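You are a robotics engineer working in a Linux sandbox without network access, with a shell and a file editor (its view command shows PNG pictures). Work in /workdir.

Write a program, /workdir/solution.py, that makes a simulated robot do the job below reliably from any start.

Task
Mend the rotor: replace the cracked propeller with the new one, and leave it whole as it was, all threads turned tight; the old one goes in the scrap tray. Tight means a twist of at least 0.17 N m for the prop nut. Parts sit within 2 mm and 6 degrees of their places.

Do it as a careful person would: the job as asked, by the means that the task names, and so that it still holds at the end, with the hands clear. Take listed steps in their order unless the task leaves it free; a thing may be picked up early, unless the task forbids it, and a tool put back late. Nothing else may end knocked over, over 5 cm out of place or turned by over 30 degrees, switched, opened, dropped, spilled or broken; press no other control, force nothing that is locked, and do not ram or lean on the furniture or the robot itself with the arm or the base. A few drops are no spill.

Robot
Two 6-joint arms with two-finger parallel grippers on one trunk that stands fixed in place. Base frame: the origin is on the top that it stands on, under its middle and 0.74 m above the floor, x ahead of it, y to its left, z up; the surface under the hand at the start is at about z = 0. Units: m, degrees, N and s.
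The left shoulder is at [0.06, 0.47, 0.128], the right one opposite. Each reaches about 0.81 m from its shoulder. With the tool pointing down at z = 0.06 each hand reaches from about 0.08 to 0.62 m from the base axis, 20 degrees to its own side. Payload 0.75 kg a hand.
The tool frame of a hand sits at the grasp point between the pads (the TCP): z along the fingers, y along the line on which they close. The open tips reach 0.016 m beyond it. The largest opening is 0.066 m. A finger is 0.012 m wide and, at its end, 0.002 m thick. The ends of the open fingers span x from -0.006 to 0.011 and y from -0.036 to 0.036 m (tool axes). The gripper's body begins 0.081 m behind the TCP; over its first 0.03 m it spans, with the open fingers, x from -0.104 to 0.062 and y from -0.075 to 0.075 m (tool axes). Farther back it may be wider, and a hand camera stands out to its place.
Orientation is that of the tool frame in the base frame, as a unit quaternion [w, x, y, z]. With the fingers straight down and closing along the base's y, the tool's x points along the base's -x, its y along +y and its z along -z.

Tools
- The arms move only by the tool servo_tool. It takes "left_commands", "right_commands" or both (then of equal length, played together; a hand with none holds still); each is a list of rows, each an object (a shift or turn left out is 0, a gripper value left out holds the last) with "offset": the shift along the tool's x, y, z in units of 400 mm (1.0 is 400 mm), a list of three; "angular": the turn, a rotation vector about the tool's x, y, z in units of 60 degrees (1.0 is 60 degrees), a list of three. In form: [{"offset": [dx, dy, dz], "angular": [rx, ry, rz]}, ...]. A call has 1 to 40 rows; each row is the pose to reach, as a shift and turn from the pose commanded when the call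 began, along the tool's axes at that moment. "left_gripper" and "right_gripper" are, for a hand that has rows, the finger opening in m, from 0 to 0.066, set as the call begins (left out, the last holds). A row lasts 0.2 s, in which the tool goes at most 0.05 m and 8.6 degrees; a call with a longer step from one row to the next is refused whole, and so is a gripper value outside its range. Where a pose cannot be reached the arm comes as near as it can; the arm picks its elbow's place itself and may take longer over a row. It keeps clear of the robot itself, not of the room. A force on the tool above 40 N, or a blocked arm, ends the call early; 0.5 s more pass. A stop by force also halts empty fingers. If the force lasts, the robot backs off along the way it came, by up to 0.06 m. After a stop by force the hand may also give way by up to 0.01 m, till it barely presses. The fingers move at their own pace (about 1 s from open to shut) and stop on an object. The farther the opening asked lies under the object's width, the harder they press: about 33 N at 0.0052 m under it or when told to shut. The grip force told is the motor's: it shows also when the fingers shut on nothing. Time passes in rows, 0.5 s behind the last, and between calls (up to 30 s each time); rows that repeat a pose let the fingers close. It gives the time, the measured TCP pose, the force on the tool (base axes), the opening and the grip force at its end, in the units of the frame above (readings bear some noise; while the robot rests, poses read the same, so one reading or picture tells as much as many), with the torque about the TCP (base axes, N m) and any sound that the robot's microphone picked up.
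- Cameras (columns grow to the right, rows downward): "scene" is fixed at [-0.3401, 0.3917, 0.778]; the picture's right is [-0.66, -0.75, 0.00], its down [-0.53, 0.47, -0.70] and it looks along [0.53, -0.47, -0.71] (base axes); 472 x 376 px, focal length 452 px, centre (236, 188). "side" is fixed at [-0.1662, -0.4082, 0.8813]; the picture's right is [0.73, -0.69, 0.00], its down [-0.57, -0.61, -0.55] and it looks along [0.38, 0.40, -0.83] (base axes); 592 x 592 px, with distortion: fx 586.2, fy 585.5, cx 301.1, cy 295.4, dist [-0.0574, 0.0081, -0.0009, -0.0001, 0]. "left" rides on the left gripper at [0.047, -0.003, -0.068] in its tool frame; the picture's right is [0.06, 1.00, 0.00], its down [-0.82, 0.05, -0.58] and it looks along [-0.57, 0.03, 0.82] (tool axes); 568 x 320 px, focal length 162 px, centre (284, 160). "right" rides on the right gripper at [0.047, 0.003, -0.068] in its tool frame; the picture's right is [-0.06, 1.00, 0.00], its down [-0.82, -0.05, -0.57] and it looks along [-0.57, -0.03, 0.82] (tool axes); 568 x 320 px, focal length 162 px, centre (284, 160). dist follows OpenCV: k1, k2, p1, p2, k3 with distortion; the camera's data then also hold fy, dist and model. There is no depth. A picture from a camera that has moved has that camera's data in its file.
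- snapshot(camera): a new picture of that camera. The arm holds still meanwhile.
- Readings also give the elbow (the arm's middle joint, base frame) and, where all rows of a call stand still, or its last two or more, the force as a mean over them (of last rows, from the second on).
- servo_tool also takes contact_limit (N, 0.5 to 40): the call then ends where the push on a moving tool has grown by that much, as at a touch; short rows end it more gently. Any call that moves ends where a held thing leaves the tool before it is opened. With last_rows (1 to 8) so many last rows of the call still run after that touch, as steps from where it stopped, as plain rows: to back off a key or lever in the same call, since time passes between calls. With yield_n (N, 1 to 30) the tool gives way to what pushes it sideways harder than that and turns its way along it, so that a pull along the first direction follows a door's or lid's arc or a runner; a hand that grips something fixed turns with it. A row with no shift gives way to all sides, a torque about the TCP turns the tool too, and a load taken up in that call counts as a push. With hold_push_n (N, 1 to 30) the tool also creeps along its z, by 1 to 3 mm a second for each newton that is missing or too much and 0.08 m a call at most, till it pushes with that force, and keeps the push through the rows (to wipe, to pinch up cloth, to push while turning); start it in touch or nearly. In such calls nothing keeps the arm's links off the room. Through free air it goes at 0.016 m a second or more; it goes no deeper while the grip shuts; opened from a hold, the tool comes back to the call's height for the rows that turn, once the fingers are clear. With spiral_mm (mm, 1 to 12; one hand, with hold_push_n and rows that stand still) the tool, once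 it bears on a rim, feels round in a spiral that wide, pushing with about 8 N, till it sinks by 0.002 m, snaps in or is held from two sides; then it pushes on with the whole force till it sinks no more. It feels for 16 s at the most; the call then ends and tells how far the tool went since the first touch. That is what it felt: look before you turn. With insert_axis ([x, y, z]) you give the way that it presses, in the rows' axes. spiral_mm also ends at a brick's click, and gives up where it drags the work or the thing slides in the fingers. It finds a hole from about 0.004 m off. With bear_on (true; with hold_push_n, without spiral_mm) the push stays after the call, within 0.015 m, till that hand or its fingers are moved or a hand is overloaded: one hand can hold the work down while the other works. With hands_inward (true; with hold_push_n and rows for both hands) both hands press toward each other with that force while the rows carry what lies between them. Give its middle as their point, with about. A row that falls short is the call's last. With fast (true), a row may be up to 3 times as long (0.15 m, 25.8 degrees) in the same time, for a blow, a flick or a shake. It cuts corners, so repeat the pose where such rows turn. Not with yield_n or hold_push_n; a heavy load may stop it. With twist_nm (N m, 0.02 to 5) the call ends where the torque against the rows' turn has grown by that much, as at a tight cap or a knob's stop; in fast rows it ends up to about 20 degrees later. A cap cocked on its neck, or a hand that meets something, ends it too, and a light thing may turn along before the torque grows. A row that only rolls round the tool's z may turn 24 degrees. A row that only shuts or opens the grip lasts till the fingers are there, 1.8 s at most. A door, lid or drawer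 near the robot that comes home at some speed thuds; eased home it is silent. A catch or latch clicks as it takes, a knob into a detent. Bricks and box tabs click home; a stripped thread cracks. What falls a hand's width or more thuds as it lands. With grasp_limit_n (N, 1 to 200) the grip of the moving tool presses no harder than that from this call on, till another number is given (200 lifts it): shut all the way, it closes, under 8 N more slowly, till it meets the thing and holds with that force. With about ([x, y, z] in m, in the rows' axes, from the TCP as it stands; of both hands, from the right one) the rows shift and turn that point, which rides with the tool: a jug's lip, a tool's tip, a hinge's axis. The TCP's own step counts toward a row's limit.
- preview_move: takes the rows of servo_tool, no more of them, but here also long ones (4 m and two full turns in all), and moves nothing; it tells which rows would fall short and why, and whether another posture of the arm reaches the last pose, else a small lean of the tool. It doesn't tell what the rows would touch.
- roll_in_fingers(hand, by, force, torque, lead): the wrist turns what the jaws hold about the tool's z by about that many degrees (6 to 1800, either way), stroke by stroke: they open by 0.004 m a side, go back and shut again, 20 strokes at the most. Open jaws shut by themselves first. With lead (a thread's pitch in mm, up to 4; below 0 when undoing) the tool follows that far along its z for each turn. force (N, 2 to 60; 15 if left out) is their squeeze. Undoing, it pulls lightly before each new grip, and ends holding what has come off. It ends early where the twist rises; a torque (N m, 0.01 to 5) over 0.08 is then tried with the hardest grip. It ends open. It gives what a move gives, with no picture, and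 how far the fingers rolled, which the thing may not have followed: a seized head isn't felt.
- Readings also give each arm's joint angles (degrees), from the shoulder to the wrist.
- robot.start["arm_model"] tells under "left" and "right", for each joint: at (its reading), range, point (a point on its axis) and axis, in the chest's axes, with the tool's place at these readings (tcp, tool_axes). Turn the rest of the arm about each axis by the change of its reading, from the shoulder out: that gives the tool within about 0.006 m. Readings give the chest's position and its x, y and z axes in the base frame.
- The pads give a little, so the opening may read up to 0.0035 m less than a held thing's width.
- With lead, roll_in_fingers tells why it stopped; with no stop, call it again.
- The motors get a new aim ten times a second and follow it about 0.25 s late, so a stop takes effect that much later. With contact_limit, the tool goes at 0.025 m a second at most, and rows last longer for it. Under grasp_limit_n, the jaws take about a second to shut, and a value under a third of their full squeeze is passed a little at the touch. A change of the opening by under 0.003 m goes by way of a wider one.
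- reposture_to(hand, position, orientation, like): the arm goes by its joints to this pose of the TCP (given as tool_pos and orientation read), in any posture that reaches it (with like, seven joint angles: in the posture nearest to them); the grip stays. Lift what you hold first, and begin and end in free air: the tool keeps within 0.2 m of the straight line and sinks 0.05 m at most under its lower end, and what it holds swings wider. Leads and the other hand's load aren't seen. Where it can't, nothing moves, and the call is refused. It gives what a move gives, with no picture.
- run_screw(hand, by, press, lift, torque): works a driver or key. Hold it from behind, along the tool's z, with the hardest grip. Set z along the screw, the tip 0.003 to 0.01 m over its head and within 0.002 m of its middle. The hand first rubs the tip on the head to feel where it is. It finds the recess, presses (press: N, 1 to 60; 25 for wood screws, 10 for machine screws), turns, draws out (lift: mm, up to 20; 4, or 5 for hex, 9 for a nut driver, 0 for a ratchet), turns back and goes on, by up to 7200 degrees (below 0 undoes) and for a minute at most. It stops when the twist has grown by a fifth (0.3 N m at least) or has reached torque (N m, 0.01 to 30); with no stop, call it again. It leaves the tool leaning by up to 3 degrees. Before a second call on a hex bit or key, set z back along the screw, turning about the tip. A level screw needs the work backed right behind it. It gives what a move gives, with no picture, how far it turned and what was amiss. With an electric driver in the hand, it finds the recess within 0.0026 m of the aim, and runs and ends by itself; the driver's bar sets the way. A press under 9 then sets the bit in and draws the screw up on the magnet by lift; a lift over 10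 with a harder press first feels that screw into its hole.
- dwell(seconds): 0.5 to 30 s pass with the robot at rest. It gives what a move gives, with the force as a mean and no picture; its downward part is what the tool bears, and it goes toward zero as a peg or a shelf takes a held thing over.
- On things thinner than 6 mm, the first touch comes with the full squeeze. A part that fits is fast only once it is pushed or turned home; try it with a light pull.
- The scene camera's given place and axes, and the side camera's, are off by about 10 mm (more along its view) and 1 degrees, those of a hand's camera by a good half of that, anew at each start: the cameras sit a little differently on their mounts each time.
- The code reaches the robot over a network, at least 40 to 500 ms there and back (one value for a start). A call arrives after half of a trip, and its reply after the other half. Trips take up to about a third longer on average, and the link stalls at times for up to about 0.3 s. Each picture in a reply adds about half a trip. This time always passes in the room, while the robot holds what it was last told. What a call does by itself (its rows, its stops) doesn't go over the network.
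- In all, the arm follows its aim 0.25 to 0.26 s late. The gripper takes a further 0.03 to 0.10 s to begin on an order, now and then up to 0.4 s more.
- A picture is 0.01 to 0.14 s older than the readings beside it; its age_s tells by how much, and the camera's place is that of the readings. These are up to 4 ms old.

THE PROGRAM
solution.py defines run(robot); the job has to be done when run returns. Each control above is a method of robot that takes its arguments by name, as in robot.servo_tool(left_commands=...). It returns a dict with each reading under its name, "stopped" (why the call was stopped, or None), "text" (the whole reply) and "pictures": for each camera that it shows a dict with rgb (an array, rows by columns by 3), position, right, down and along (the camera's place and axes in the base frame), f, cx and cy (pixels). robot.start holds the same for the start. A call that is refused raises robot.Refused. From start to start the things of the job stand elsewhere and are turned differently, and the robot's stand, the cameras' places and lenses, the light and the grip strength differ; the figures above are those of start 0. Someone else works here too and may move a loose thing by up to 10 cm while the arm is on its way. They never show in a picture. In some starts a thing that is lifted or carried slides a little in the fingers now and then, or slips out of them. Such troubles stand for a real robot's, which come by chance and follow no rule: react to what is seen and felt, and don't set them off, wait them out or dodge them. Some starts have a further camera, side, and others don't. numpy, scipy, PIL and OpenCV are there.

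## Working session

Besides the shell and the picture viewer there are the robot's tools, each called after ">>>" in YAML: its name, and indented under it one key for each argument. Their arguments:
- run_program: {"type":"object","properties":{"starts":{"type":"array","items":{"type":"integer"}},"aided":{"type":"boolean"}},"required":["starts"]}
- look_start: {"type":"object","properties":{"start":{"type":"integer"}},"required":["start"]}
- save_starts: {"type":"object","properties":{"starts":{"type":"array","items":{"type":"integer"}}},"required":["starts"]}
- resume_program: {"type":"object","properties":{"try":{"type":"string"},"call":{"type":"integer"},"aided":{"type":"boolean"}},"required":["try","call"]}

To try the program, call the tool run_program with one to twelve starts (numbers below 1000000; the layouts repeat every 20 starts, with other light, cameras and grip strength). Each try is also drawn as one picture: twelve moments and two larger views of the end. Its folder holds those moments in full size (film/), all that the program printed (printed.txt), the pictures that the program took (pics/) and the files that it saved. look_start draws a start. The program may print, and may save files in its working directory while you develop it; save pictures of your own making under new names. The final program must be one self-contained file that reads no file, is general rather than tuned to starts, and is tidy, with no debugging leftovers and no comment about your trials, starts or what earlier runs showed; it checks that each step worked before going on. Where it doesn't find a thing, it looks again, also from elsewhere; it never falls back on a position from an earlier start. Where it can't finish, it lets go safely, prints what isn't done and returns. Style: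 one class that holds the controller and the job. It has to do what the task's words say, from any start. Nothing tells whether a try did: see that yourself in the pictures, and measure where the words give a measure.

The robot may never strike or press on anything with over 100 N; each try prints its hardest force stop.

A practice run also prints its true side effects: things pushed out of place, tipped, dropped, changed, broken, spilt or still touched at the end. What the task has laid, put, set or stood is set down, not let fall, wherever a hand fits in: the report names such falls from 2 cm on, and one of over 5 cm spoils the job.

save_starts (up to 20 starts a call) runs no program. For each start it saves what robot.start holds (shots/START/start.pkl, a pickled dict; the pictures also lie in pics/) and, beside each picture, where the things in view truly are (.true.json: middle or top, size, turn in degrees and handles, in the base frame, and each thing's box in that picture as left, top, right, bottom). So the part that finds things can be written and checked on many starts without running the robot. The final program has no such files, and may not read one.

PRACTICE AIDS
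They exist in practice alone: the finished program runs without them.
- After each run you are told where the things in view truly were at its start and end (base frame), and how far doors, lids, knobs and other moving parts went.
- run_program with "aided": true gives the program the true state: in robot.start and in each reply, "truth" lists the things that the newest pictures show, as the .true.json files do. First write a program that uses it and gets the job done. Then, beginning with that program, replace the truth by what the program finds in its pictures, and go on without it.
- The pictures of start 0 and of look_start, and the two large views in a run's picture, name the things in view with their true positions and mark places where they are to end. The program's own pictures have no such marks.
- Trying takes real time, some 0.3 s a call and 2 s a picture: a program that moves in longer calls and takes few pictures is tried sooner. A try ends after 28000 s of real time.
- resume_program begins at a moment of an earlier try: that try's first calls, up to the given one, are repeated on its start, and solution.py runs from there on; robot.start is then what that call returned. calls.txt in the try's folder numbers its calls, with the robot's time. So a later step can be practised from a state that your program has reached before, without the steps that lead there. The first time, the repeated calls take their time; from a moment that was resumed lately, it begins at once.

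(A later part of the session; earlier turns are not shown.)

View /workdir/pics/m.png

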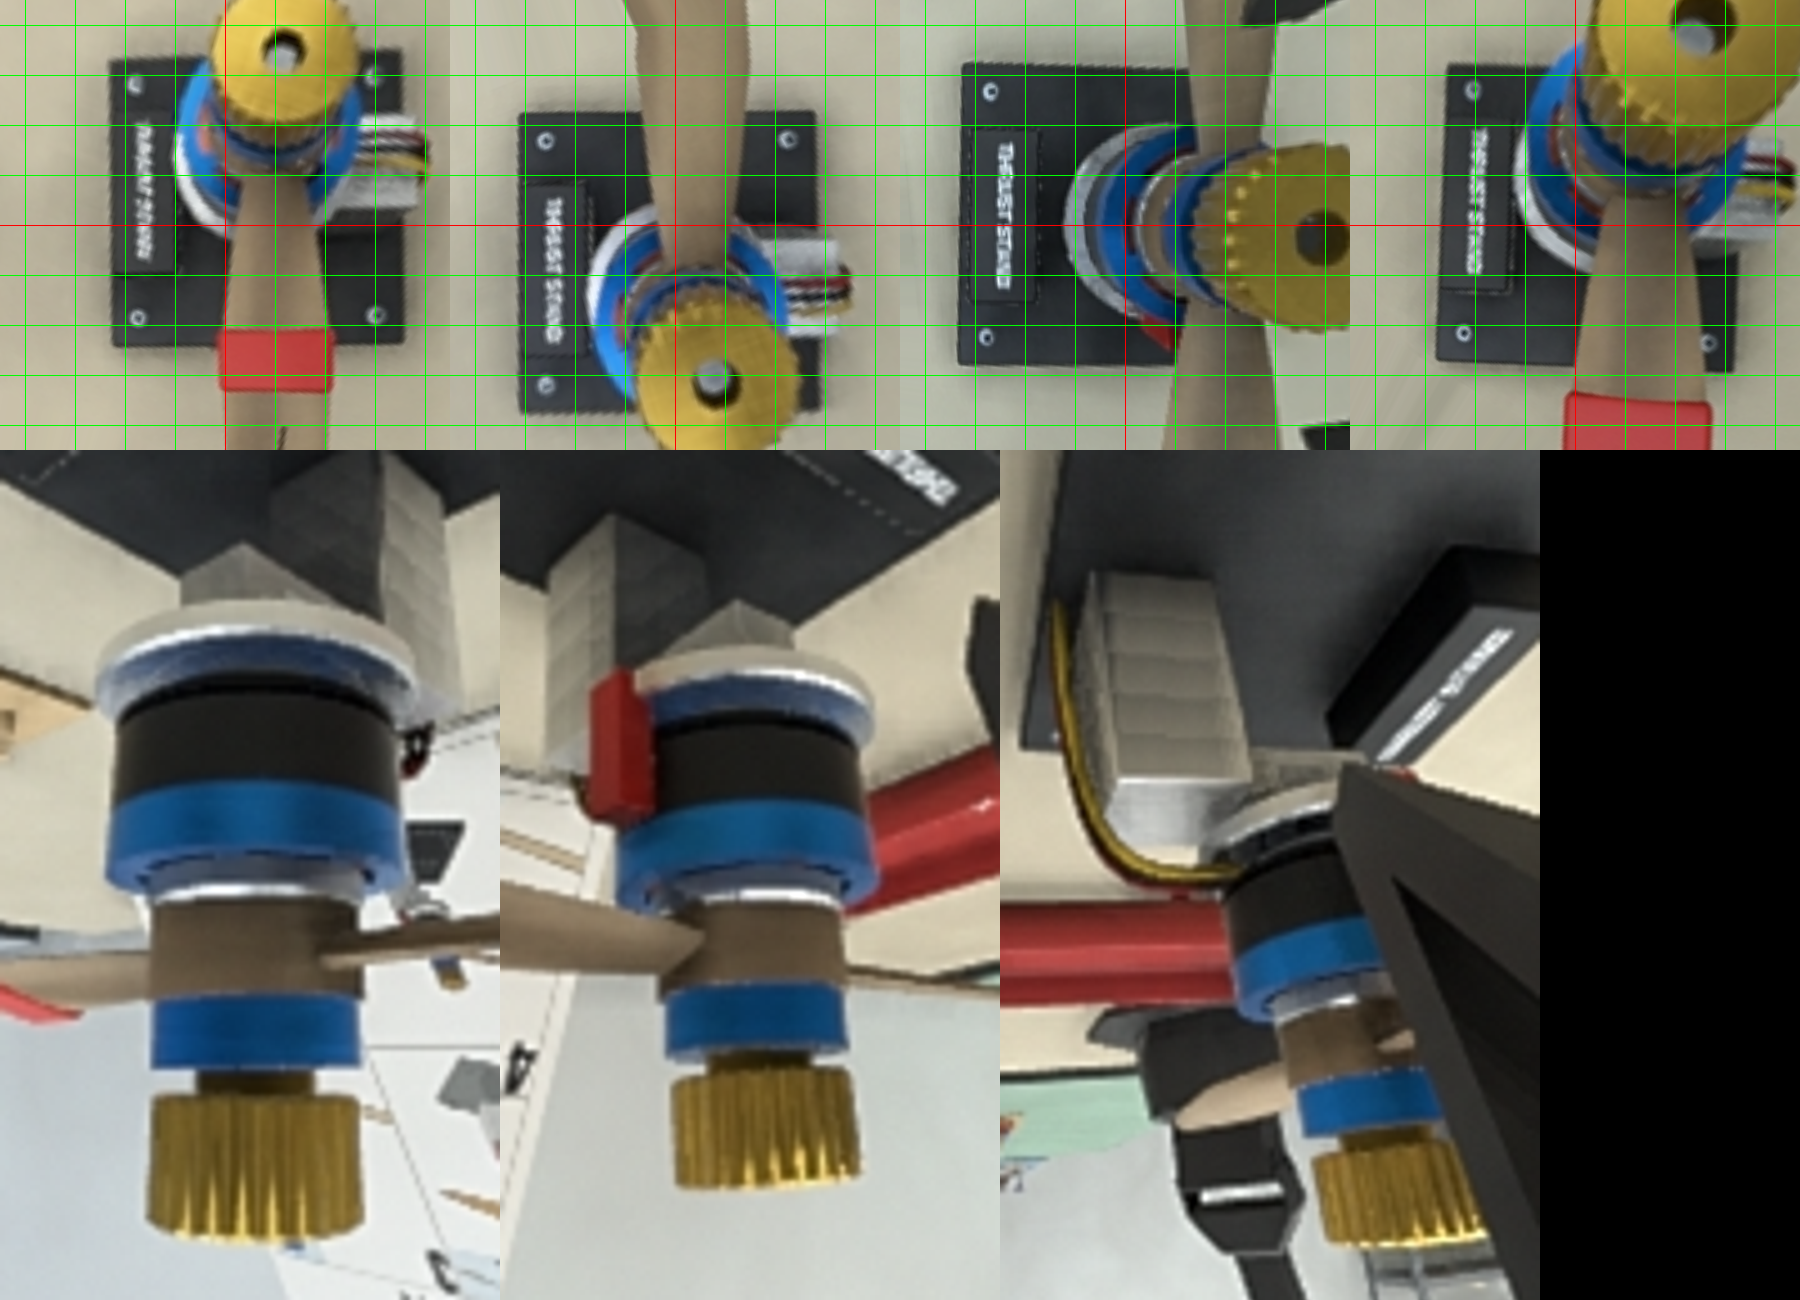

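```bash
cd /workdir; ls; ls dev; wc -l dev/*.py; cat dev/base.py dev/kin.py
```

```text
dev
pics
runs
shots
solution.py
start0
a1.py
a2.py
base.py
fingers.py
kin.py
lib.py
mont.py
mounts.pkl
vis.py
   12 dev/a1.py
   17 dev/a2.py
   45 dev/base.py
   67 dev/fingers.py
   24 dev/kin.py
  140 dev/lib.py
   16 dev/mont.py
  105 dev/vis.py
  426 total
import numpy as np, json, pickle, time
from scipy.spatial.transform import Rotation as Rot
from PIL import Image

def q2R(q): return Rot.from_quat([q[1],q[2],q[3],q[0]]).as_matrix()
def R2q(R):
    q=Rot.from_matrix(R).as_quat(); return [float(q[3]),float(q[0]),float(q[1]),float(q[2])]
def Rz(d): return Rot.from_euler('z',d,degrees=True).as_matrix()
def Ry(d): return Rot.from_euler('y',d,degrees=True).as_matrix()
def Rx(d): return Rot.from_euler('x',d,degrees=True).as_matrix()
DOWN=np.diag([-1.,1.,-1.])
def down(yaw=0,pitch=0): return Rz(yaw)@DOWN@Ry(pitch)

class B:
    def __init__(s,robot):
        s.r=robot; s.last=robot.start; s.log=[]
        s.truth={}
        s.upd(robot.start)
    def upd(s,o):
        s.last={**s.last,**o}
        for t in o.get('truth',[]) or []:
            if 'centre' in t: s.truth[t['name']]=t
        return o
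    def pose(s,h): return np.array(s.last[h+'_tool_pos']), q2R(s.last[h+'_orientation'])
    def rows(s,dp,dr,step=0.03,astep=8.0,hold=0):
        n=int(max(1,np.ceil(np.linalg.norm(dp)/step),np.ceil(np.degrees(np.linalg.norm(dr))/astep)))
        rows=[{'offset':[float(v) for v in dp*k/n/0.4],'angular':[float(v) for v in np.degrees(dr)*k/n/60]} for k in range(1,n+1)]
        return rows+[rows[-1]]*hold
    def goto(s,h,p,R=None,grip=None,step=0.03,it=1,hold=0,**kw):
        for i in range(it):
            p0,R0=s.pose(h)
            Rt=R0 if R is None else R
            dp=R0.T@(np.array(p)-p0); dr=Rot.from_matrix(R0.T@Rt).as_rotvec()
            a={h+'_commands':s.rows(dp,dr,step,hold=hold)}
            if grip is not None: a[h+'_gripper']=grip
            o=s.upd(s.r.servo_tool(**a,**kw))
            p1,R1=s.pose(h)
            print('goto',h,np.round(p,4),'err mm',np.round((p1-p)*1000,1),'deg',np.round(np.degrees(Rot.from_matrix(R1@Rt.T).as_rotvec()),1),o['stopped'],'F',o[h+'_wrist_force'],'t',o['t'],list(o.get('pictures',{})))
        return o
    def snap(s,c,name=None):
        o=s.upd(s.r.snapshot(camera=c)); p=o['pictures'][c]
        if name: 
            Image.fromarray(p['rgb']).save(name+'.png')
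            pickle.dump({**s.last,**o},open(name+'.pkl','wb'))
        return p
import numpy as np
from scipy.spatial.transform import Rotation as Rot
J=[0,1,3,4,5,6]
class Kin:
    def __init__(s,m,chest=np.array([0,0,0.128])):
        s.q0=np.radians(np.array(m['at'])[J]); s.ax=np.array(m['axis'])[J]; s.ax/=np.linalg.norm(s.ax,axis=1)[:,None]
        s.pt=np.array(m['point'])[J]+chest; s.p0=np.array(m['tcp'])+chest
        s.R0=Rot.from_matrix(np.array(m['tool_axes']).T).as_matrix(); s.rng=np.radians(np.array(m['range'])[J])
    def fk(s,q):
        R=np.eye(3); t=np.zeros(3); A=[];P=[]
        for a,p,d in zip(s.ax,s.pt,q-s.q0):
            A.append(R@a); P.append(R@p+t)
            Rj=Rot.from_rotvec(a*d).as_matrix()
            t=t+R@(p-Rj@p); R=R@Rj
        p=R@s.p0+t; A=np.array(A); P=np.array(P)
        Jm=np.vstack([np.cross(A,p-P).T,A.T])
        return p,R@s.R0,Jm,P
    def ik(s,p,R,q):
        q=q.copy()
        for i in range(50):
            p1,R1,Jm,_=s.fk(q); e=np.r_[p-p1,Rot.from_matrix(R@R1.T).as_rotvec()]
            if np.abs(e).max()<1e-7: break
            q+=np.linalg.solve(Jm.T@Jm+1e-6*np.eye(6),Jm.T@e)
        return q
```

```bash
cd /workdir; sed -n '/^class C/,$p' dev/lib.py; cat dev/vis.py; cat dev/fingers.py; cat dev/mont.py
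```

```text
class C(B):
    def __init__(s,robot):
        super().__init__(robot)
        s.K={h:Kin(robot.start['arm_model'][h]) for h in ('left','right')}
        s.cmd={h:s.pose(h) for h in s.K}
        s.slack={h:WID*0.5 for h in s.K}
        s.verbose=True
    def q(s,h):
        return s.K[h].ik(*s.pose(h),np.radians(np.array(s.last[h+'_joint angles'])[J]))
    def send(s,h,poses,grip=None,**kw):
        pc,Rc=s.cmd[h]; K=s.K[h]; q0=s.q(h); c0=K.ik(pc,Rc,q0)
        rows=[{'offset':(Rc.T@(p-pc)/0.4).tolist(),'angular':(np.degrees(Rot.from_matrix(Rc.T@R).as_rotvec())/60).tolist()} for p,R in poses]
        a={h+'_commands':rows}
        if grip is not None: a[h+'_gripper']=grip
        o=s.upd(s.r.servo_tool(**a,**kw))
        q1=s.q(h)
        if o['stopped']:
            print('STOP',o['stopped']); s.cmd[h]=s.pose(h); s.slack[h]=WID*0.5
        else:
            s.cmd[h]=poses[-1]; c=c0; sl=s.slack[h]
            for p,R in poses:
                c1=K.ik(p,R,c); sl=np.clip(sl-(c1-c),0,WID); c=c1
            if np.abs(c-c0).max()<0.1:
                d=q1-q0; thr=np.radians([0.1,0.25,0.4,0.2,0.4,0.2])
                sl=np.where((d>thr)&(c>c0),0,np.where((d<-thr)&(c<c0),WID,sl))
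            s.slack[h]=sl
        return o
    def line(s,h,p,R,step=0.03,astep=8.0):
        pc,Rc=s.cmd[h]; dr=Rot.from_matrix(Rc.T@R).as_rotvec()
        n=int(max(1,np.ceil(np.linalg.norm(p-pc)/step),np.ceil(np.degrees(np.linalg.norm(dr))/astep)))
        return [(pc+(p-pc)*k/n,Rc@Rot.from_rotvec(dr*k/n).as_matrix()) for k in range(1,n+1)]
    def move(s,h,p,R,grip=None,step=0.03,**kw):
        return s.send(h,s.line(h,np.array(p,float),R,step),grip,**kw)
    def err(s,h,p,R):
        p1,R1=s.pose(h); return (p1-p)*1000,np.degrees(Rot.from_matrix(R1@R.T).as_rotvec())
    def nudge(s,h,p,R,grip=None,step=0.02,gain=0.85,**kw):
        K=s.K[h]; q=s.q(h); c=K.ik(*s.cmd[h],q); d=K.ik(np.array(p,float),R,q)-q
        small=np.radians([0.03,0.1,0.1,0.15,0.15,0.2]); sl=s.slack[h]
        c=c+d+gain*np.where(d>small,sl,np.where(d<-small,sl-WID,0))
        pc,Rc=K.fk(c)[:2]
        return s.move(h,pc,Rc,grip,step,**kw)
    def settle(s,h,p,R,tol=0.5,ztol=1.0,atol=0.6,n=6,grip=None):
        E=[]
        for i in range(n):
            e,a=s.err(h,p,R); E.append('%.1f/%.1f/%.1f'%(np.hypot(e[0],e[1]),e[2],np.linalg.norm(a)))
            if np.hypot(e[0],e[1])<tol and abs(e[2])<ztol and np.linalg.norm(a)<atol and (i or grip is None): break
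            s.nudge(h,p,R,grip)
        if s.verbose: print('settle',h,np.round(p,4),' '.join(E))
    def grip(s,h,w,**kw):
        return s.send(h,[s.cmd[h]],w,**kw)
    def spin(s,h,deg,dz=0,rate=20,**kw):
        pc,Rc=s.cmd[h]; n=int(np.ceil(abs(deg)/rate))
        rows=[{'offset':[0,0,dz*k/n/0.4],'angular':[0,0,deg*k/n/60]} for k in range(1,n+1)]
        o=s.upd(s.r.servo_tool(**{h+'_commands':rows},**kw))
        if o['stopped']: print('STOP',o['stopped']); s.cmd[h]=s.pose(h)
        else: s.cmd[h]=(pc+Rc[:,2]*dz,Rc@Rz(deg))
        return o
def brief(o,h='right'):
    return ' | '.join(l.replace(h+'_','') for l in o['text'].split('\n') if not l.startswith(('left' if h=='right' else 'right','chest',h+'_elbow')))
def tr(b):
    print('   ',[(k[:9],t['centre'],t['yaw'],t['tilt']) for k,t in b.truth.items() if 'prop' in k])
def settle2(s,h,p,R,tol=0.5,ztol=1.0,atol=0.7,n=8,grip=None,g=0.9,ga=0.7):
    E=[]; p=np.array(p,float)
    for i in range(n+1):
        e,a=s.err(h,p,R); E.append('%.1f/%.1f/%.1f'%(np.hypot(e[0],e[1]),e[2],np.linalg.norm(a)))
        if i==n or np.hypot(e[0],e[1])<tol and abs(e[2])<ztol and np.linalg.norm(a)<atol and (i or grip is None): break
        pc,Rc=s.cmd[h]; gg=1 if np.linalg.norm(e)>8 else g
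        s.move(h,pc-gg*e/1000,Rot.from_rotvec(-(1 if np.linalg.norm(a)>3 else ga)*np.radians(a)).as_matrix()@Rc,grip,step=0.02)
    if s.verbose: print('settle',h,np.round(p,4),' '.join(E))
C.settle=settle2
import numpy as np, cv2, pickle
from types import SimpleNamespace as NS
from scipy.spatial.transform import Rotation as Rot
MM=1e-3
def frame(p=(0,0,0),R=None):
    T=np.eye(4); T[:3,3]=p
    if R is not None: T[:3,:3]=R
    return T
def inv(T): return frame(-T[:3,:3].T@T[:3,3],T[:3,:3].T)
def apply(T,P): return np.asarray(P)@T[:3,:3].T+T[:3,3]
def twist(x): return frame(x[:3],Rot.from_rotvec(x[3:]).as_matrix())
def untwist(T): return np.r_[T[:3,3],Rot.from_matrix(T[:3,:3]).as_rotvec()]
def ring(r,z,x=0,y=0,n=40):
    a=np.arange(n)*2*np.pi/n
    return np.c_[x+r*np.cos(a),y+r*np.sin(a),np.full(n,z)]*MM
def cyl(r,z0,z1,**k): return np.vstack([ring(r,z0,**k),ring(r,z1,**k)])
def box(x0,x1,y0,y1,z0,z1): return np.array([[x,y,z] for x in (x0,x1) for y in (y0,y1) for z in (z0,z1)])*MM
def view(pic):
    R=Rot.from_matrix(np.c_[pic['right'],pic['down'],pic['along']]).as_matrix()
    return NS(img=pic['rgb'].astype(np.float32),f=pic['f'],c=np.array([pic['cx']-0.5,pic['cy']-0.5]),T=frame(pic['position'],R))
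def project(v,P): return P[...,:2]/np.maximum(P[...,2:],1e-3)*v.f+v.c
def sample(img,uv):
    m=uv.astype(np.float32).reshape(-1,uv.shape[-2],2)
    return cv2.remap(img,m,None,cv2.INTER_LINEAR,borderMode=cv2.BORDER_REPLICATE).reshape(uv.shape[:-1]+img.shape[2:])
CUES={'dark':(-1/3,-1/3,-1/3),'light':(1/3,1/3,1/3),'blue':(-1,0,1),'warm':(1.5,0.5,-2),'red':(1,-1,0)}
def edges(v,uv,nrm,cue,reach):
    s=np.arange(-reach-2,reach+2.01,0.5)
    prof=sample(v.img,uv[:,None]+s[None,:,None]*nrm[:,None])
    grad=np.linalg.norm(prof[:,2:]-prof[:,:-2],axis=2)[:,2:-2]
    score=(np.log(prof+12)*cue[:,None]).sum(2)
    gate=np.clip((score[:,:-8]+score[:,1:-7]-score[:,8:]-score[:,7:-1])/2/0.25,0,1)
    g=grad[:,1:-1]; s=s[4:-4]
    peak=(g>=grad[:,:-2])&(g>=grad[:,2:])
    w=np.sqrt(g)*gate*peak*np.exp(-0.5*(s/reach)**2)
    k=w.argmax(1); i=np.arange(len(k))
    a,b,c=grad[i,k],grad[i,k+1],grad[i,k+2]
    off=s[k]+0.25*(a-c)/np.minimum(a-2*b+c,-1e-3)
    return off,np.where(w[i,k]>0,gate[i,k]*np.clip(b/15,0,1),0)
def outline(v,T,bodies,mask=None,gap=1.5):
    """bodies front to back: (verts,cue or None,weight,hides)"""
    H,W=v.img.shape[:2]
    mask=np.zeros((H,W),np.uint8) if mask is None else mask.copy()
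    out=[]
    for bi,(V,cue,wt,hide) in enumerate(bodies):
        C=apply(T,V)
        if C[:,2].min()<0.01: 
            keep=C[:,2]>0.01
            if keep.sum()<3 or cue: continue
            C=C[keep]
        uv=project(v,C); h=cv2.convexHull(uv.astype(np.float32),returnPoints=False)[:,0]
        if cue:
            a,b=h,np.roll(h,-1); d=uv[b]-uv[a]; L=np.linalg.norm(d,axis=1); cum=np.r_[0,np.cumsum(L)]
            at=np.linspace(0,cum[-1],int(np.clip(cum[-1]/gap,12,400)),endpoint=False)+0.01
            k=np.searchsorted(cum,at)-1; t=(at-cum[k])/L[k]
            p=uv[a[k]]+t[:,None]*d[k]; n=np.c_[d[k,1],-d[k,0]]/L[k,None]
            t=t*C[a[k],2]/(t*C[a[k],2]+(1-t)*C[b[k],2])
            ok=(p[:,0]>3)&(p[:,0]<W-4)&(p[:,1]>3)&(p[:,1]<H-4)
            ok[ok]=mask[np.rint(p[ok,1]).astype(int),np.rint(p[ok,0]).astype(int)]==0
            m=ok.sum()
            out.append((np.full(m,bi),a[k][ok],b[k][ok],t[ok],(V[a[k]]*(1-t[:,None])+V[b[k]]*t[:,None])[ok],n[ok],np.tile(CUES[cue],(m,1)),np.full(m,wt)))
        if hide:
            poly=np.rint(np.clip(uv[h],-2000,2000)).astype(np.int32)
            cv2.fillConvexPoly(mask,poly,1); cv2.polylines(mask,[poly],True,1,hide)
    return NS(**{k:np.concatenate([o[i] for o in out]) for i,k in enumerate(('body','a','b','t','P','n','cue','wt'))})
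def jac(v,T,P,n):
    C=apply(T,P); g=np.c_[n,-(n*C[:,:2]).sum(1)/C[:,2]]*v.f/C[:,2:]
    g=g@T[:3,:3]
    return np.c_[g,np.cross(P,g)]
def fit(v,T,bodies,sig,reaches=(6,4,2.5,2,2),mask=None,T0=None,pts=None):
    T0=T if T0 is None else T0; info=np.diag(1/np.asarray(sig,float)**2)
    for reach in reaches:
        o=pts(T) if pts else outline(v,T,bodies,mask); uv=project(v,apply(T,o.P))
        off,q=edges(v,uv,o.n,o.cue,reach); o.uv=uv+off[:,None]*o.n
        for it in range(4):
            r=((o.uv-project(v,apply(T,o.P)))*o.n).sum(1)
            sc=max(0.35,reach*0.45*0.6**it)
            w=q*o.wt/(1+(r/sc)**2)**2/0.6**2
            Jm=jac(v,T,o.P,o.n); Hs=Jm.T@(Jm*w[:,None])+info
            T=T@twist(np.linalg.solve(Hs,Jm.T@(w*r)-info@untwist(inv(T0)@T)))
    o.r=((o.uv-project(v,apply(T,o.P)))*o.n).sum(1); o.w=w; o.q=q; o.T=T; o.H=Hs
    o.good=q*(np.abs(o.r)<0.8)
    return o
def draw(v,o,scale=4,crop=None):
    im=cv2.resize(np.clip(v.img,0,255).astype(np.uint8),None,fx=scale,fy=scale,interpolation=cv2.INTER_CUBIC)
    for oo in (o if isinstance(o,list) else [o]):
        uv=project(v,apply(oo.T,oo.P))
        for p,g in zip(uv,oo.good): cv2.circle(im,tuple(np.rint((p+0.5)*scale-0.5).astype(int)),1,(0,255,0) if g>0.3 else (255,0,255),-1)
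    if crop: im=im[crop[1]*scale:crop[3]*scale,crop[0]*scale:crop[2]*scale]
    return im
def sheet(ims,cols,out='/workdir/pics/m.png'):
    h=max(i.shape[0] for i in ims); w=max(i.shape[1] for i in ims)
    S=np.zeros((h*((len(ims)+cols-1)//cols),w*cols,3),np.uint8)
    for k,i in enumerate(ims): S[k//cols*h:k//cols*h+i.shape[0],k%cols*w:k%cols*w+i.shape[1]]=i
    cv2.imwrite(out,S[...,::-1])
def q2R(q): return Rot.from_quat([q[1],q[2],q[3],q[0]]).as_matrix()
def load(f,h=None):
    o=pickle.load(open(f,'rb')); h=h or list(o['pictures'])[0]; v=view(o['pictures'][h]); v.o=o; v.h=h
    if h in ('left','right'):
        v.tool=v.T@inv(nominal(h)); v.opening=o.get(h+'_opening'); v.q=o.get(h+'_joint angles')
    return v

def nominal(h):
    s=1 if h=='left' else -1
    R=Rot.from_matrix(np.c_[[0.06*s,0.998,0],[-0.817,0.049*s,-0.575],[-0.574,0.0345*s,0.818]]).as_matrix()
    return frame([0.047,-0.003*s,-0.0683],R)
import sys; sys.path.insert(0,'/workdir/dev')
from vis import *
np.set_printoptions(precision=2,suppress=True,linewidth=200)
def nominal(h):
    s=1 if h=='left' else -1
    R=Rot.from_matrix(np.c_[[0.06*s,0.998,0],[-0.817,0.049*s,-0.575],[-0.574,0.0345*s,0.818]]).as_matrix()
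    return frame([0.047,-0.003*s,-0.0683],R)
# outer-back point, tip(+x), tip(-x), far inner point   (x, y beyond pad, z) mm
F0=np.array([[9.5,7.,-4],[6,1,16],[-6,0,16],[-15,0,-30.]])
def fpts(F,w,T,v):
    P=[];N=[];idx=[]
    for sg in (-1,1):
        V=(F+[0,w*500,0])*[1,sg,1]*MM; uv=project(v,apply(T,V))
        for k,t in ((0,np.linspace(0,0.85,14)),(1,np.linspace(0.25,0.8,6)),(2,np.linspace(0.06,1,24))):
            d=uv[k+1]-uv[k]; n=np.array([d[1],-d[0]])/np.linalg.norm(d)*(-sg)
            P.append(V[k]+t[:,None]*(V[k+1]-V[k])); N.append(np.tile(n,(len(t),1))); idx+= [(sg,k,tt) for tt in t]
    P=np.vstack(P)
    return NS(P=P,n=np.vstack(N),cue=np.tile(CUES['dark'],(len(P),1)),wt=np.ones(len(P)),idx=np.array(idx))
def coarse(v,F,w,T):
    o=fpts(F,w,T,v); g=np.log(cv2.GaussianBlur(v.img.mean(2),(0,0),1.0)+12)
    d=np.stack(np.meshgrid(*[np.arange(-9,9.1,1.0)*MM]*3),-1).reshape(-1,3)
    uv=project(v,apply(T,o.P[None]+d[:,None]))
    sc=np.clip(sample(g,uv+2*o.n)-sample(g,uv-2*o.n),0,0.8).mean(1)
    return T@frame(d[sc.argmax()]),sc.max()
if __name__=='__main__':
    sets=[]
    for s in (0,1,3,6,8,9,15,16):
        for h in ('left','right'):
            vs=[load(f'/workdir/runs/008_start{s}/{h}_cal{w}.pkl') for w in (66,40,12)]
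            for v,w in zip(vs,(66,40,12)): v.w=w*MM
            T,sc=coarse(vs[1],F0,vs[1].w,inv(nominal(h))); sets.append([s,h,vs,T])
    print([ [v.opening for v in x[2]] for x in sets[:4]])
    F=F0.copy(); free=[(0,0),(0,1),(1,0),(1,1),(1,2),(2,0),(2,1),(2,2),(3,0),(3,1)]
    fsig=np.array([5,5,0.3,1,0.1,0.3,0.5,0.1,5,1.])
    psig=np.r_[[3*MM]*3,[np.radians(0.4)]*3]
    for it,reach in enumerate((6,6,4,4,3,2,2,2,2,2)):
        n=len(sets); H=np.zeros((6*n+len(free),)*2); g=np.zeros(len(H)); allr=[]
        for i,(s,h,vs,T) in enumerate(sets):
            ix=np.r_[6*i:6*i+6,6*n:6*n+len(free)]
            for v in vs:
                o=fpts(F,v.w,T,v); uv=project(v,apply(T,o.P)); off,q=edges(v,uv,o.n,o.cue,reach)
                w=q/(1+(off/max(0.3,reach*0.3))**2)**2/0.5**2
                if v.w<0.02: w=w*(o.idx[:,1]>0)
                Jf=[]
                for a in free:
                    F2=F.copy(); F2[a]+=0.01; Jf.append(((project(v,apply(T,fpts(F2,v.w,T,v).P))-uv)*o.n).sum(1)/0.01)
                Jm=np.c_[jac(v,T,o.P,o.n),np.array(Jf).T]
                H[np.ix_(ix,ix)]+=Jm.T@(Jm*w[:,None]); g[ix]+=Jm.T@(w*off); allr.append(off[w>0.5])
            # prior in camera-centred coordinates
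            N=nominal(h); e=untwist(inv(N)@inv(T)); A=np.array([(untwist(inv(N)@inv(T@twist(np.eye(6)[k]*1e-5)))-e)/1e-5 for k in range(6)]).T
            H[6*i:6*i+6,6*i:6*i+6]+=A.T@np.diag(psig**-2)@A; g[6*i:6*i+6]-=A.T@(e/psig**2)
        H[6*n:,6*n:]+=np.diag(fsig**-2.); g[6*n:]-=np.array([F[a]-F0[a] for a in free])/fsig**2
        x=np.linalg.solve(H,g)
        for i in range(n): sets[i][3]=sets[i][3]@twist(x[6*i:6*i+6])
        for a,d in zip(free,x[6*n:]): F[a]+=d
        print(it,np.concatenate(allr).std(),len(np.concatenate(allr)))
    print(F)
    E=[]
    for s,h,vs,T in sets:
        e=untwist(inv(nominal(h))@inv(T)); E.append(np.r_[(inv(T)[:3,3]-nominal(h)[:3,3])*1000,np.degrees(e[3:])]); print(s,h,E[-1])
    print(np.mean(E,0),np.std(E,0))
    pickle.dump({(s,h):inv(T) for s,h,vs,T in sets},open('/workdir/dev/mounts.pkl','wb'))
    ims=[]
    for s,h,vs,T in sets[4:6]:
        for v in vs:
            o=fpts(F,v.w,T,v); o.T=T; off,q=edges(v,project(v,apply(T,o.P)),o.n,o.cue,2); o.good=q*(abs(off)<0.5); ims.append(draw(v,o,3,(194,110,374,260)))
    sheet(ims,3)
import sys
from PIL import Image, ImageDraw
def mont(files,out,cols=2,scale=1.5,crop=None,label=True):
    ims=[Image.open(f).convert('RGB') for f in files]
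    if crop: ims=[im.crop(crop) for im in ims]
    ims=[im.resize((int(im.width*scale),int(im.height*scale)),Image.BICUBIC) for im in ims]
    w=max(i.width for i in ims); h=max(i.height for i in ims)
    W=Image.new('RGB',(w*cols,h*((len(ims)+cols-1)//cols)))
    for k,im in enumerate(ims):
        if label: ImageDraw.Draw(im).text((3,3),files[k].split('/')[-1][:-4],fill=(0,255,0))
        W.paste(im,((k%cols)*w,(k//cols)*h))
    W.save(out)
if __name__=='__main__':
    a=sys.argv[1:]; cols=int(a[0]); sc=float(a[1]); crop=None; a=a[2:]
    if ',' in a[0]: crop=tuple(int(v) for v in a[0].split(',')); a=a[1:]
    mont(a,'/workdir/pics/m.png',cols,sc,crop)
```

View /workdir/start0/pics/000_scene.png

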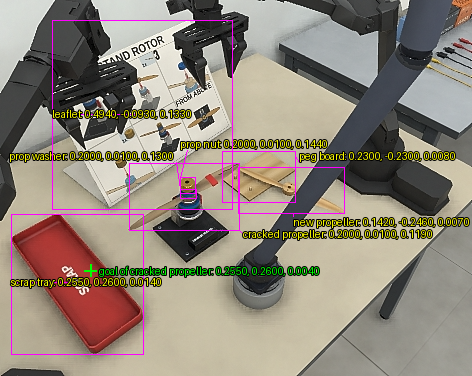

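```bash
cd /workdir; ls runs/008_start0; sed -n '/^def run/,$p' solution.py; python3 dev/mont.py 2 1.4 runs/008_start0/left_v0.png runs/008_start0/left_v1.png runs/008_start0/left_v2.png runs/008_start0/left_v3.png runs/008_start0/left_v5.png runs/008_start0/left_v7.png; cat shots/0/pics/*scene*.true.json | head -80
```

```text
calls.txt
film
film.png
left_cal12.pkl
left_cal12.png
left_cal40.pkl
left_cal40.png
left_cal66.pkl
left_cal66.png
left_v0.pkl
left_v0.png
left_v1.pkl
left_v1.png
left_v2.pkl
left_v2.png
left_v3.pkl
left_v3.png
left_v4.pkl
left_v4.png
left_v5.pkl
left_v5.png
left_v6.pkl
left_v6.png
left_v7.pkl
left_v7.png
pics
printed.txt
right_cal12.pkl
right_cal12.png
right_cal40.pkl
right_cal40.png
right_cal66.pkl
right_cal66.png
right_v0.pkl
right_v0.png
right_v1.pkl
right_v1.png
right_v2.pkl
right_v2.png
right_v3.pkl
right_v3.png
right_v4.pkl
right_v4.png
right_v5.pkl
right_v5.png
right_v6.pkl
right_v6.png
right_v7.pkl
right_v7.png
solution.py
def run(robot):
    b=C(robot)
    n=np.array(b.truth['prop nut']['centre'])
    b.move('left',[0.25,0.36,0.3],down(0))
    b.move('right',[0.25,-0.36,0.3],down(0))
    for h,sg in (('right',-1),('left',1)):
        sh=np.array([0.06,sg*0.47,0])
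        b.move(h,[0.33,sg*0.42,0.16],down(0,15))
        for w in (0.066,0.04,0.012):
            b.grip(h,w); b.snap(h,'%s_cal%d'%(h,w*1000))
        b.move(h,[0.25,sg*0.3,0.25],down(0),grip=0.066)
        if np.linalg.norm((n-sh)[:2])>0.54: continue
        az=np.degrees(np.arctan2(*(n-sh)[1::-1]))
        b.move(h,n+[0,0,0.06],down(az))
        rng=np.random.default_rng(0)
        for i,(yaw,dz) in enumerate(((0,0.06),(0,0.02),(-60,0.02),(-120,0.02),(0,0.035),(60,0.02),(120,0.02),(0,0.02))):
            if i: b.move(h,b.cmd[h][0],down(az+yaw/2))
            b.move(h,n+[0,0,dz+0.008],down(az+yaw))
            b.settle(h,n+[0,0,dz],down(az+yaw),g=[1,0.7][i%2],ga=[0.7,0.3][i//4])
            b.snap(h,'%s_v%d'%(h,i))
        b.move(h,n+[0,0,0.07],down(az))
        b.move(h,[0.25,sg*0.3,0.25],down(0))
{"time_s": 0.0, "things": [{"name": "new propeller", "centre": [0.142, -0.246, 0.007], "size": [0.28, 0.033, 0.013], "yaw": -161.0, "tilt": 3, "foot_top_z": [-0.005, 0.02], "box": [238, 167, 344, 213]}, {"name": "prop washer", "centre": [0.2, 0.01, 0.13], "size": [0.031, 0.031, 0.009], "yaw": -90.0, "tilt": 0, "foot_top_z": [0.125, 0.134], "box": [180, 189, 196, 198]}, {"name": "prop nut", "centre": [0.2, 0.01, 0.144], "size": [0.029, 0.029, 0.019], "yaw": -90.0, "tilt": 0, "foot_top_z": [0.134, 0.153], "box": [180, 177, 195, 193]}, {"name": "cracked propeller", "centre": [0.2, 0.01, 0.119], "size": [0.28, 0.033, 0.013], "yaw": -90.0, "tilt": 0, "foot_top_z": [0.112, 0.125], "box": [129, 163, 239, 230]}, {"name": "scrap tray", "top": [0.255, 0.26, 0.004], "size": [0.104, 0.324], "yaw": -90.0}, {"name": "leaflet", "centre": [0.494, -0.093, 0.133], "size": [0.42, 0.193, 0.265], "yaw": -84.0, "tilt": 0, "foot_top_z": [0.0, 0.265], "box": [52, 20, 232, 209]}, {"name": "scrap tray",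 "centre": [0.255, 0.26, 0.014], "size": [0.11, 0.33, 0.028], "yaw": -90.0, "tilt": 0, "foot_top_z": [0.0, 0.028], "box": [11, 214, 143, 354]}, {"name": "peg board", "centre": [0.23, -0.23, 0.008], "size": [0.16, 0.1, 0.015], "yaw": -90.0, "tilt": 0, "foot_top_z": [0.0, 0.015], "box": [222, 151, 295, 202]}]}
```

View /workdir/pics/m.png

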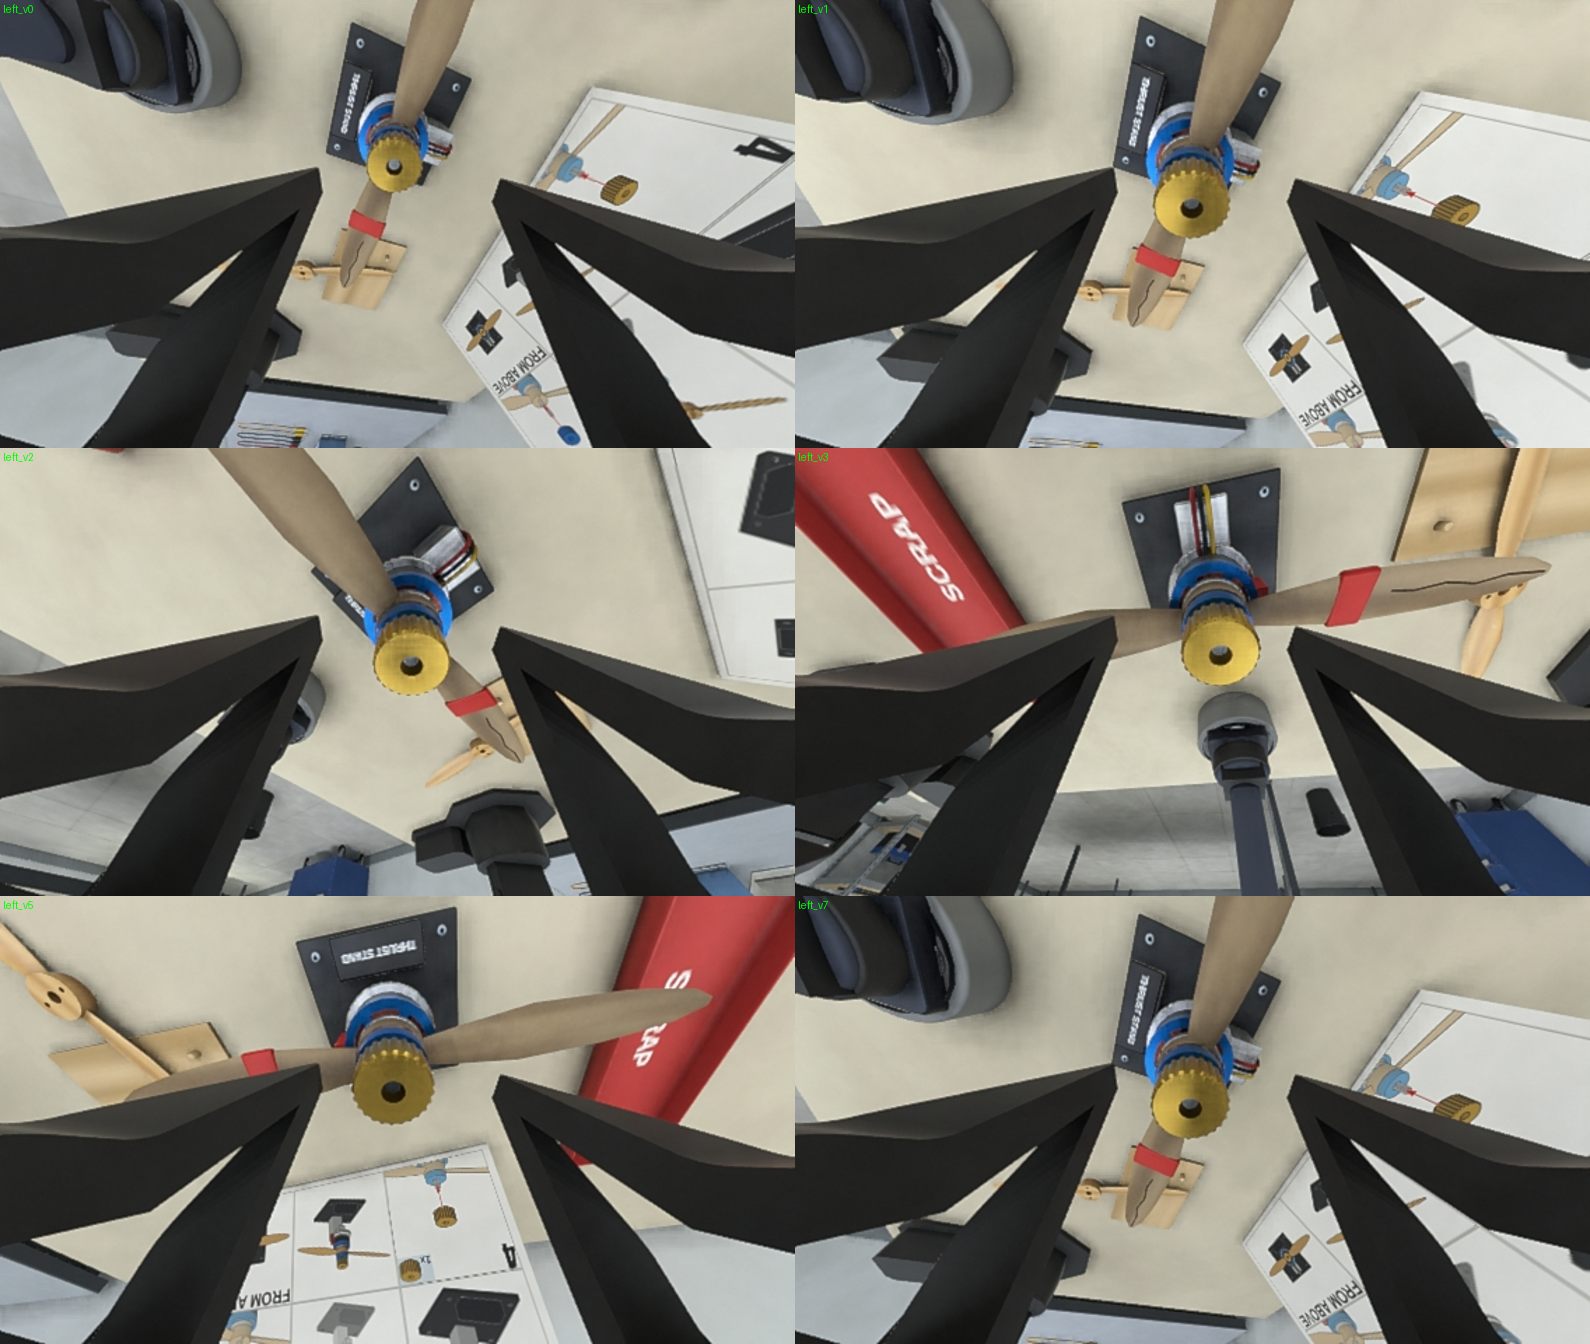

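```bash
cd /workdir; python3 dev/mont.py 3 4 234,20,344,180 runs/008_start0/left_v1.png runs/008_start0/left_v2.png runs/008_start0/left_v3.png runs/008_start0/left_v5.png runs/008_start0/left_v6.png runs/008_start0/left_v0.png; ls runs/003_start0 runs/002_start0
```

```text
runs/002_start0:
calls.txt
film
film.png
leaf1.pkl
leaf1.png
leaf2.pkl
leaf2.png
leaf3.pkl
leaf3.png
np40.pkl
np40.png
nut0.pkl
nut0.png
nut100.pkl
nut100.png
nut40.pkl
nut40.png
pb200.pkl
pb200.png
pb70.pkl
pb70.png
pics
printed.txt
side0.pkl
side0.png
solution.py

runs/003_start0:
calls.txt
film
film.png
leaf1.pkl
leaf1.png
leaf2.pkl
leaf2.png
mot1.pkl
mot1.png
mot2.pkl
mot2.png
mot3.pkl
mot3.png
nut0.pkl
nut0.png
nut1.pkl
nut1.png
pics
printed.txt
side1.pkl
side1.png
solution.py
```

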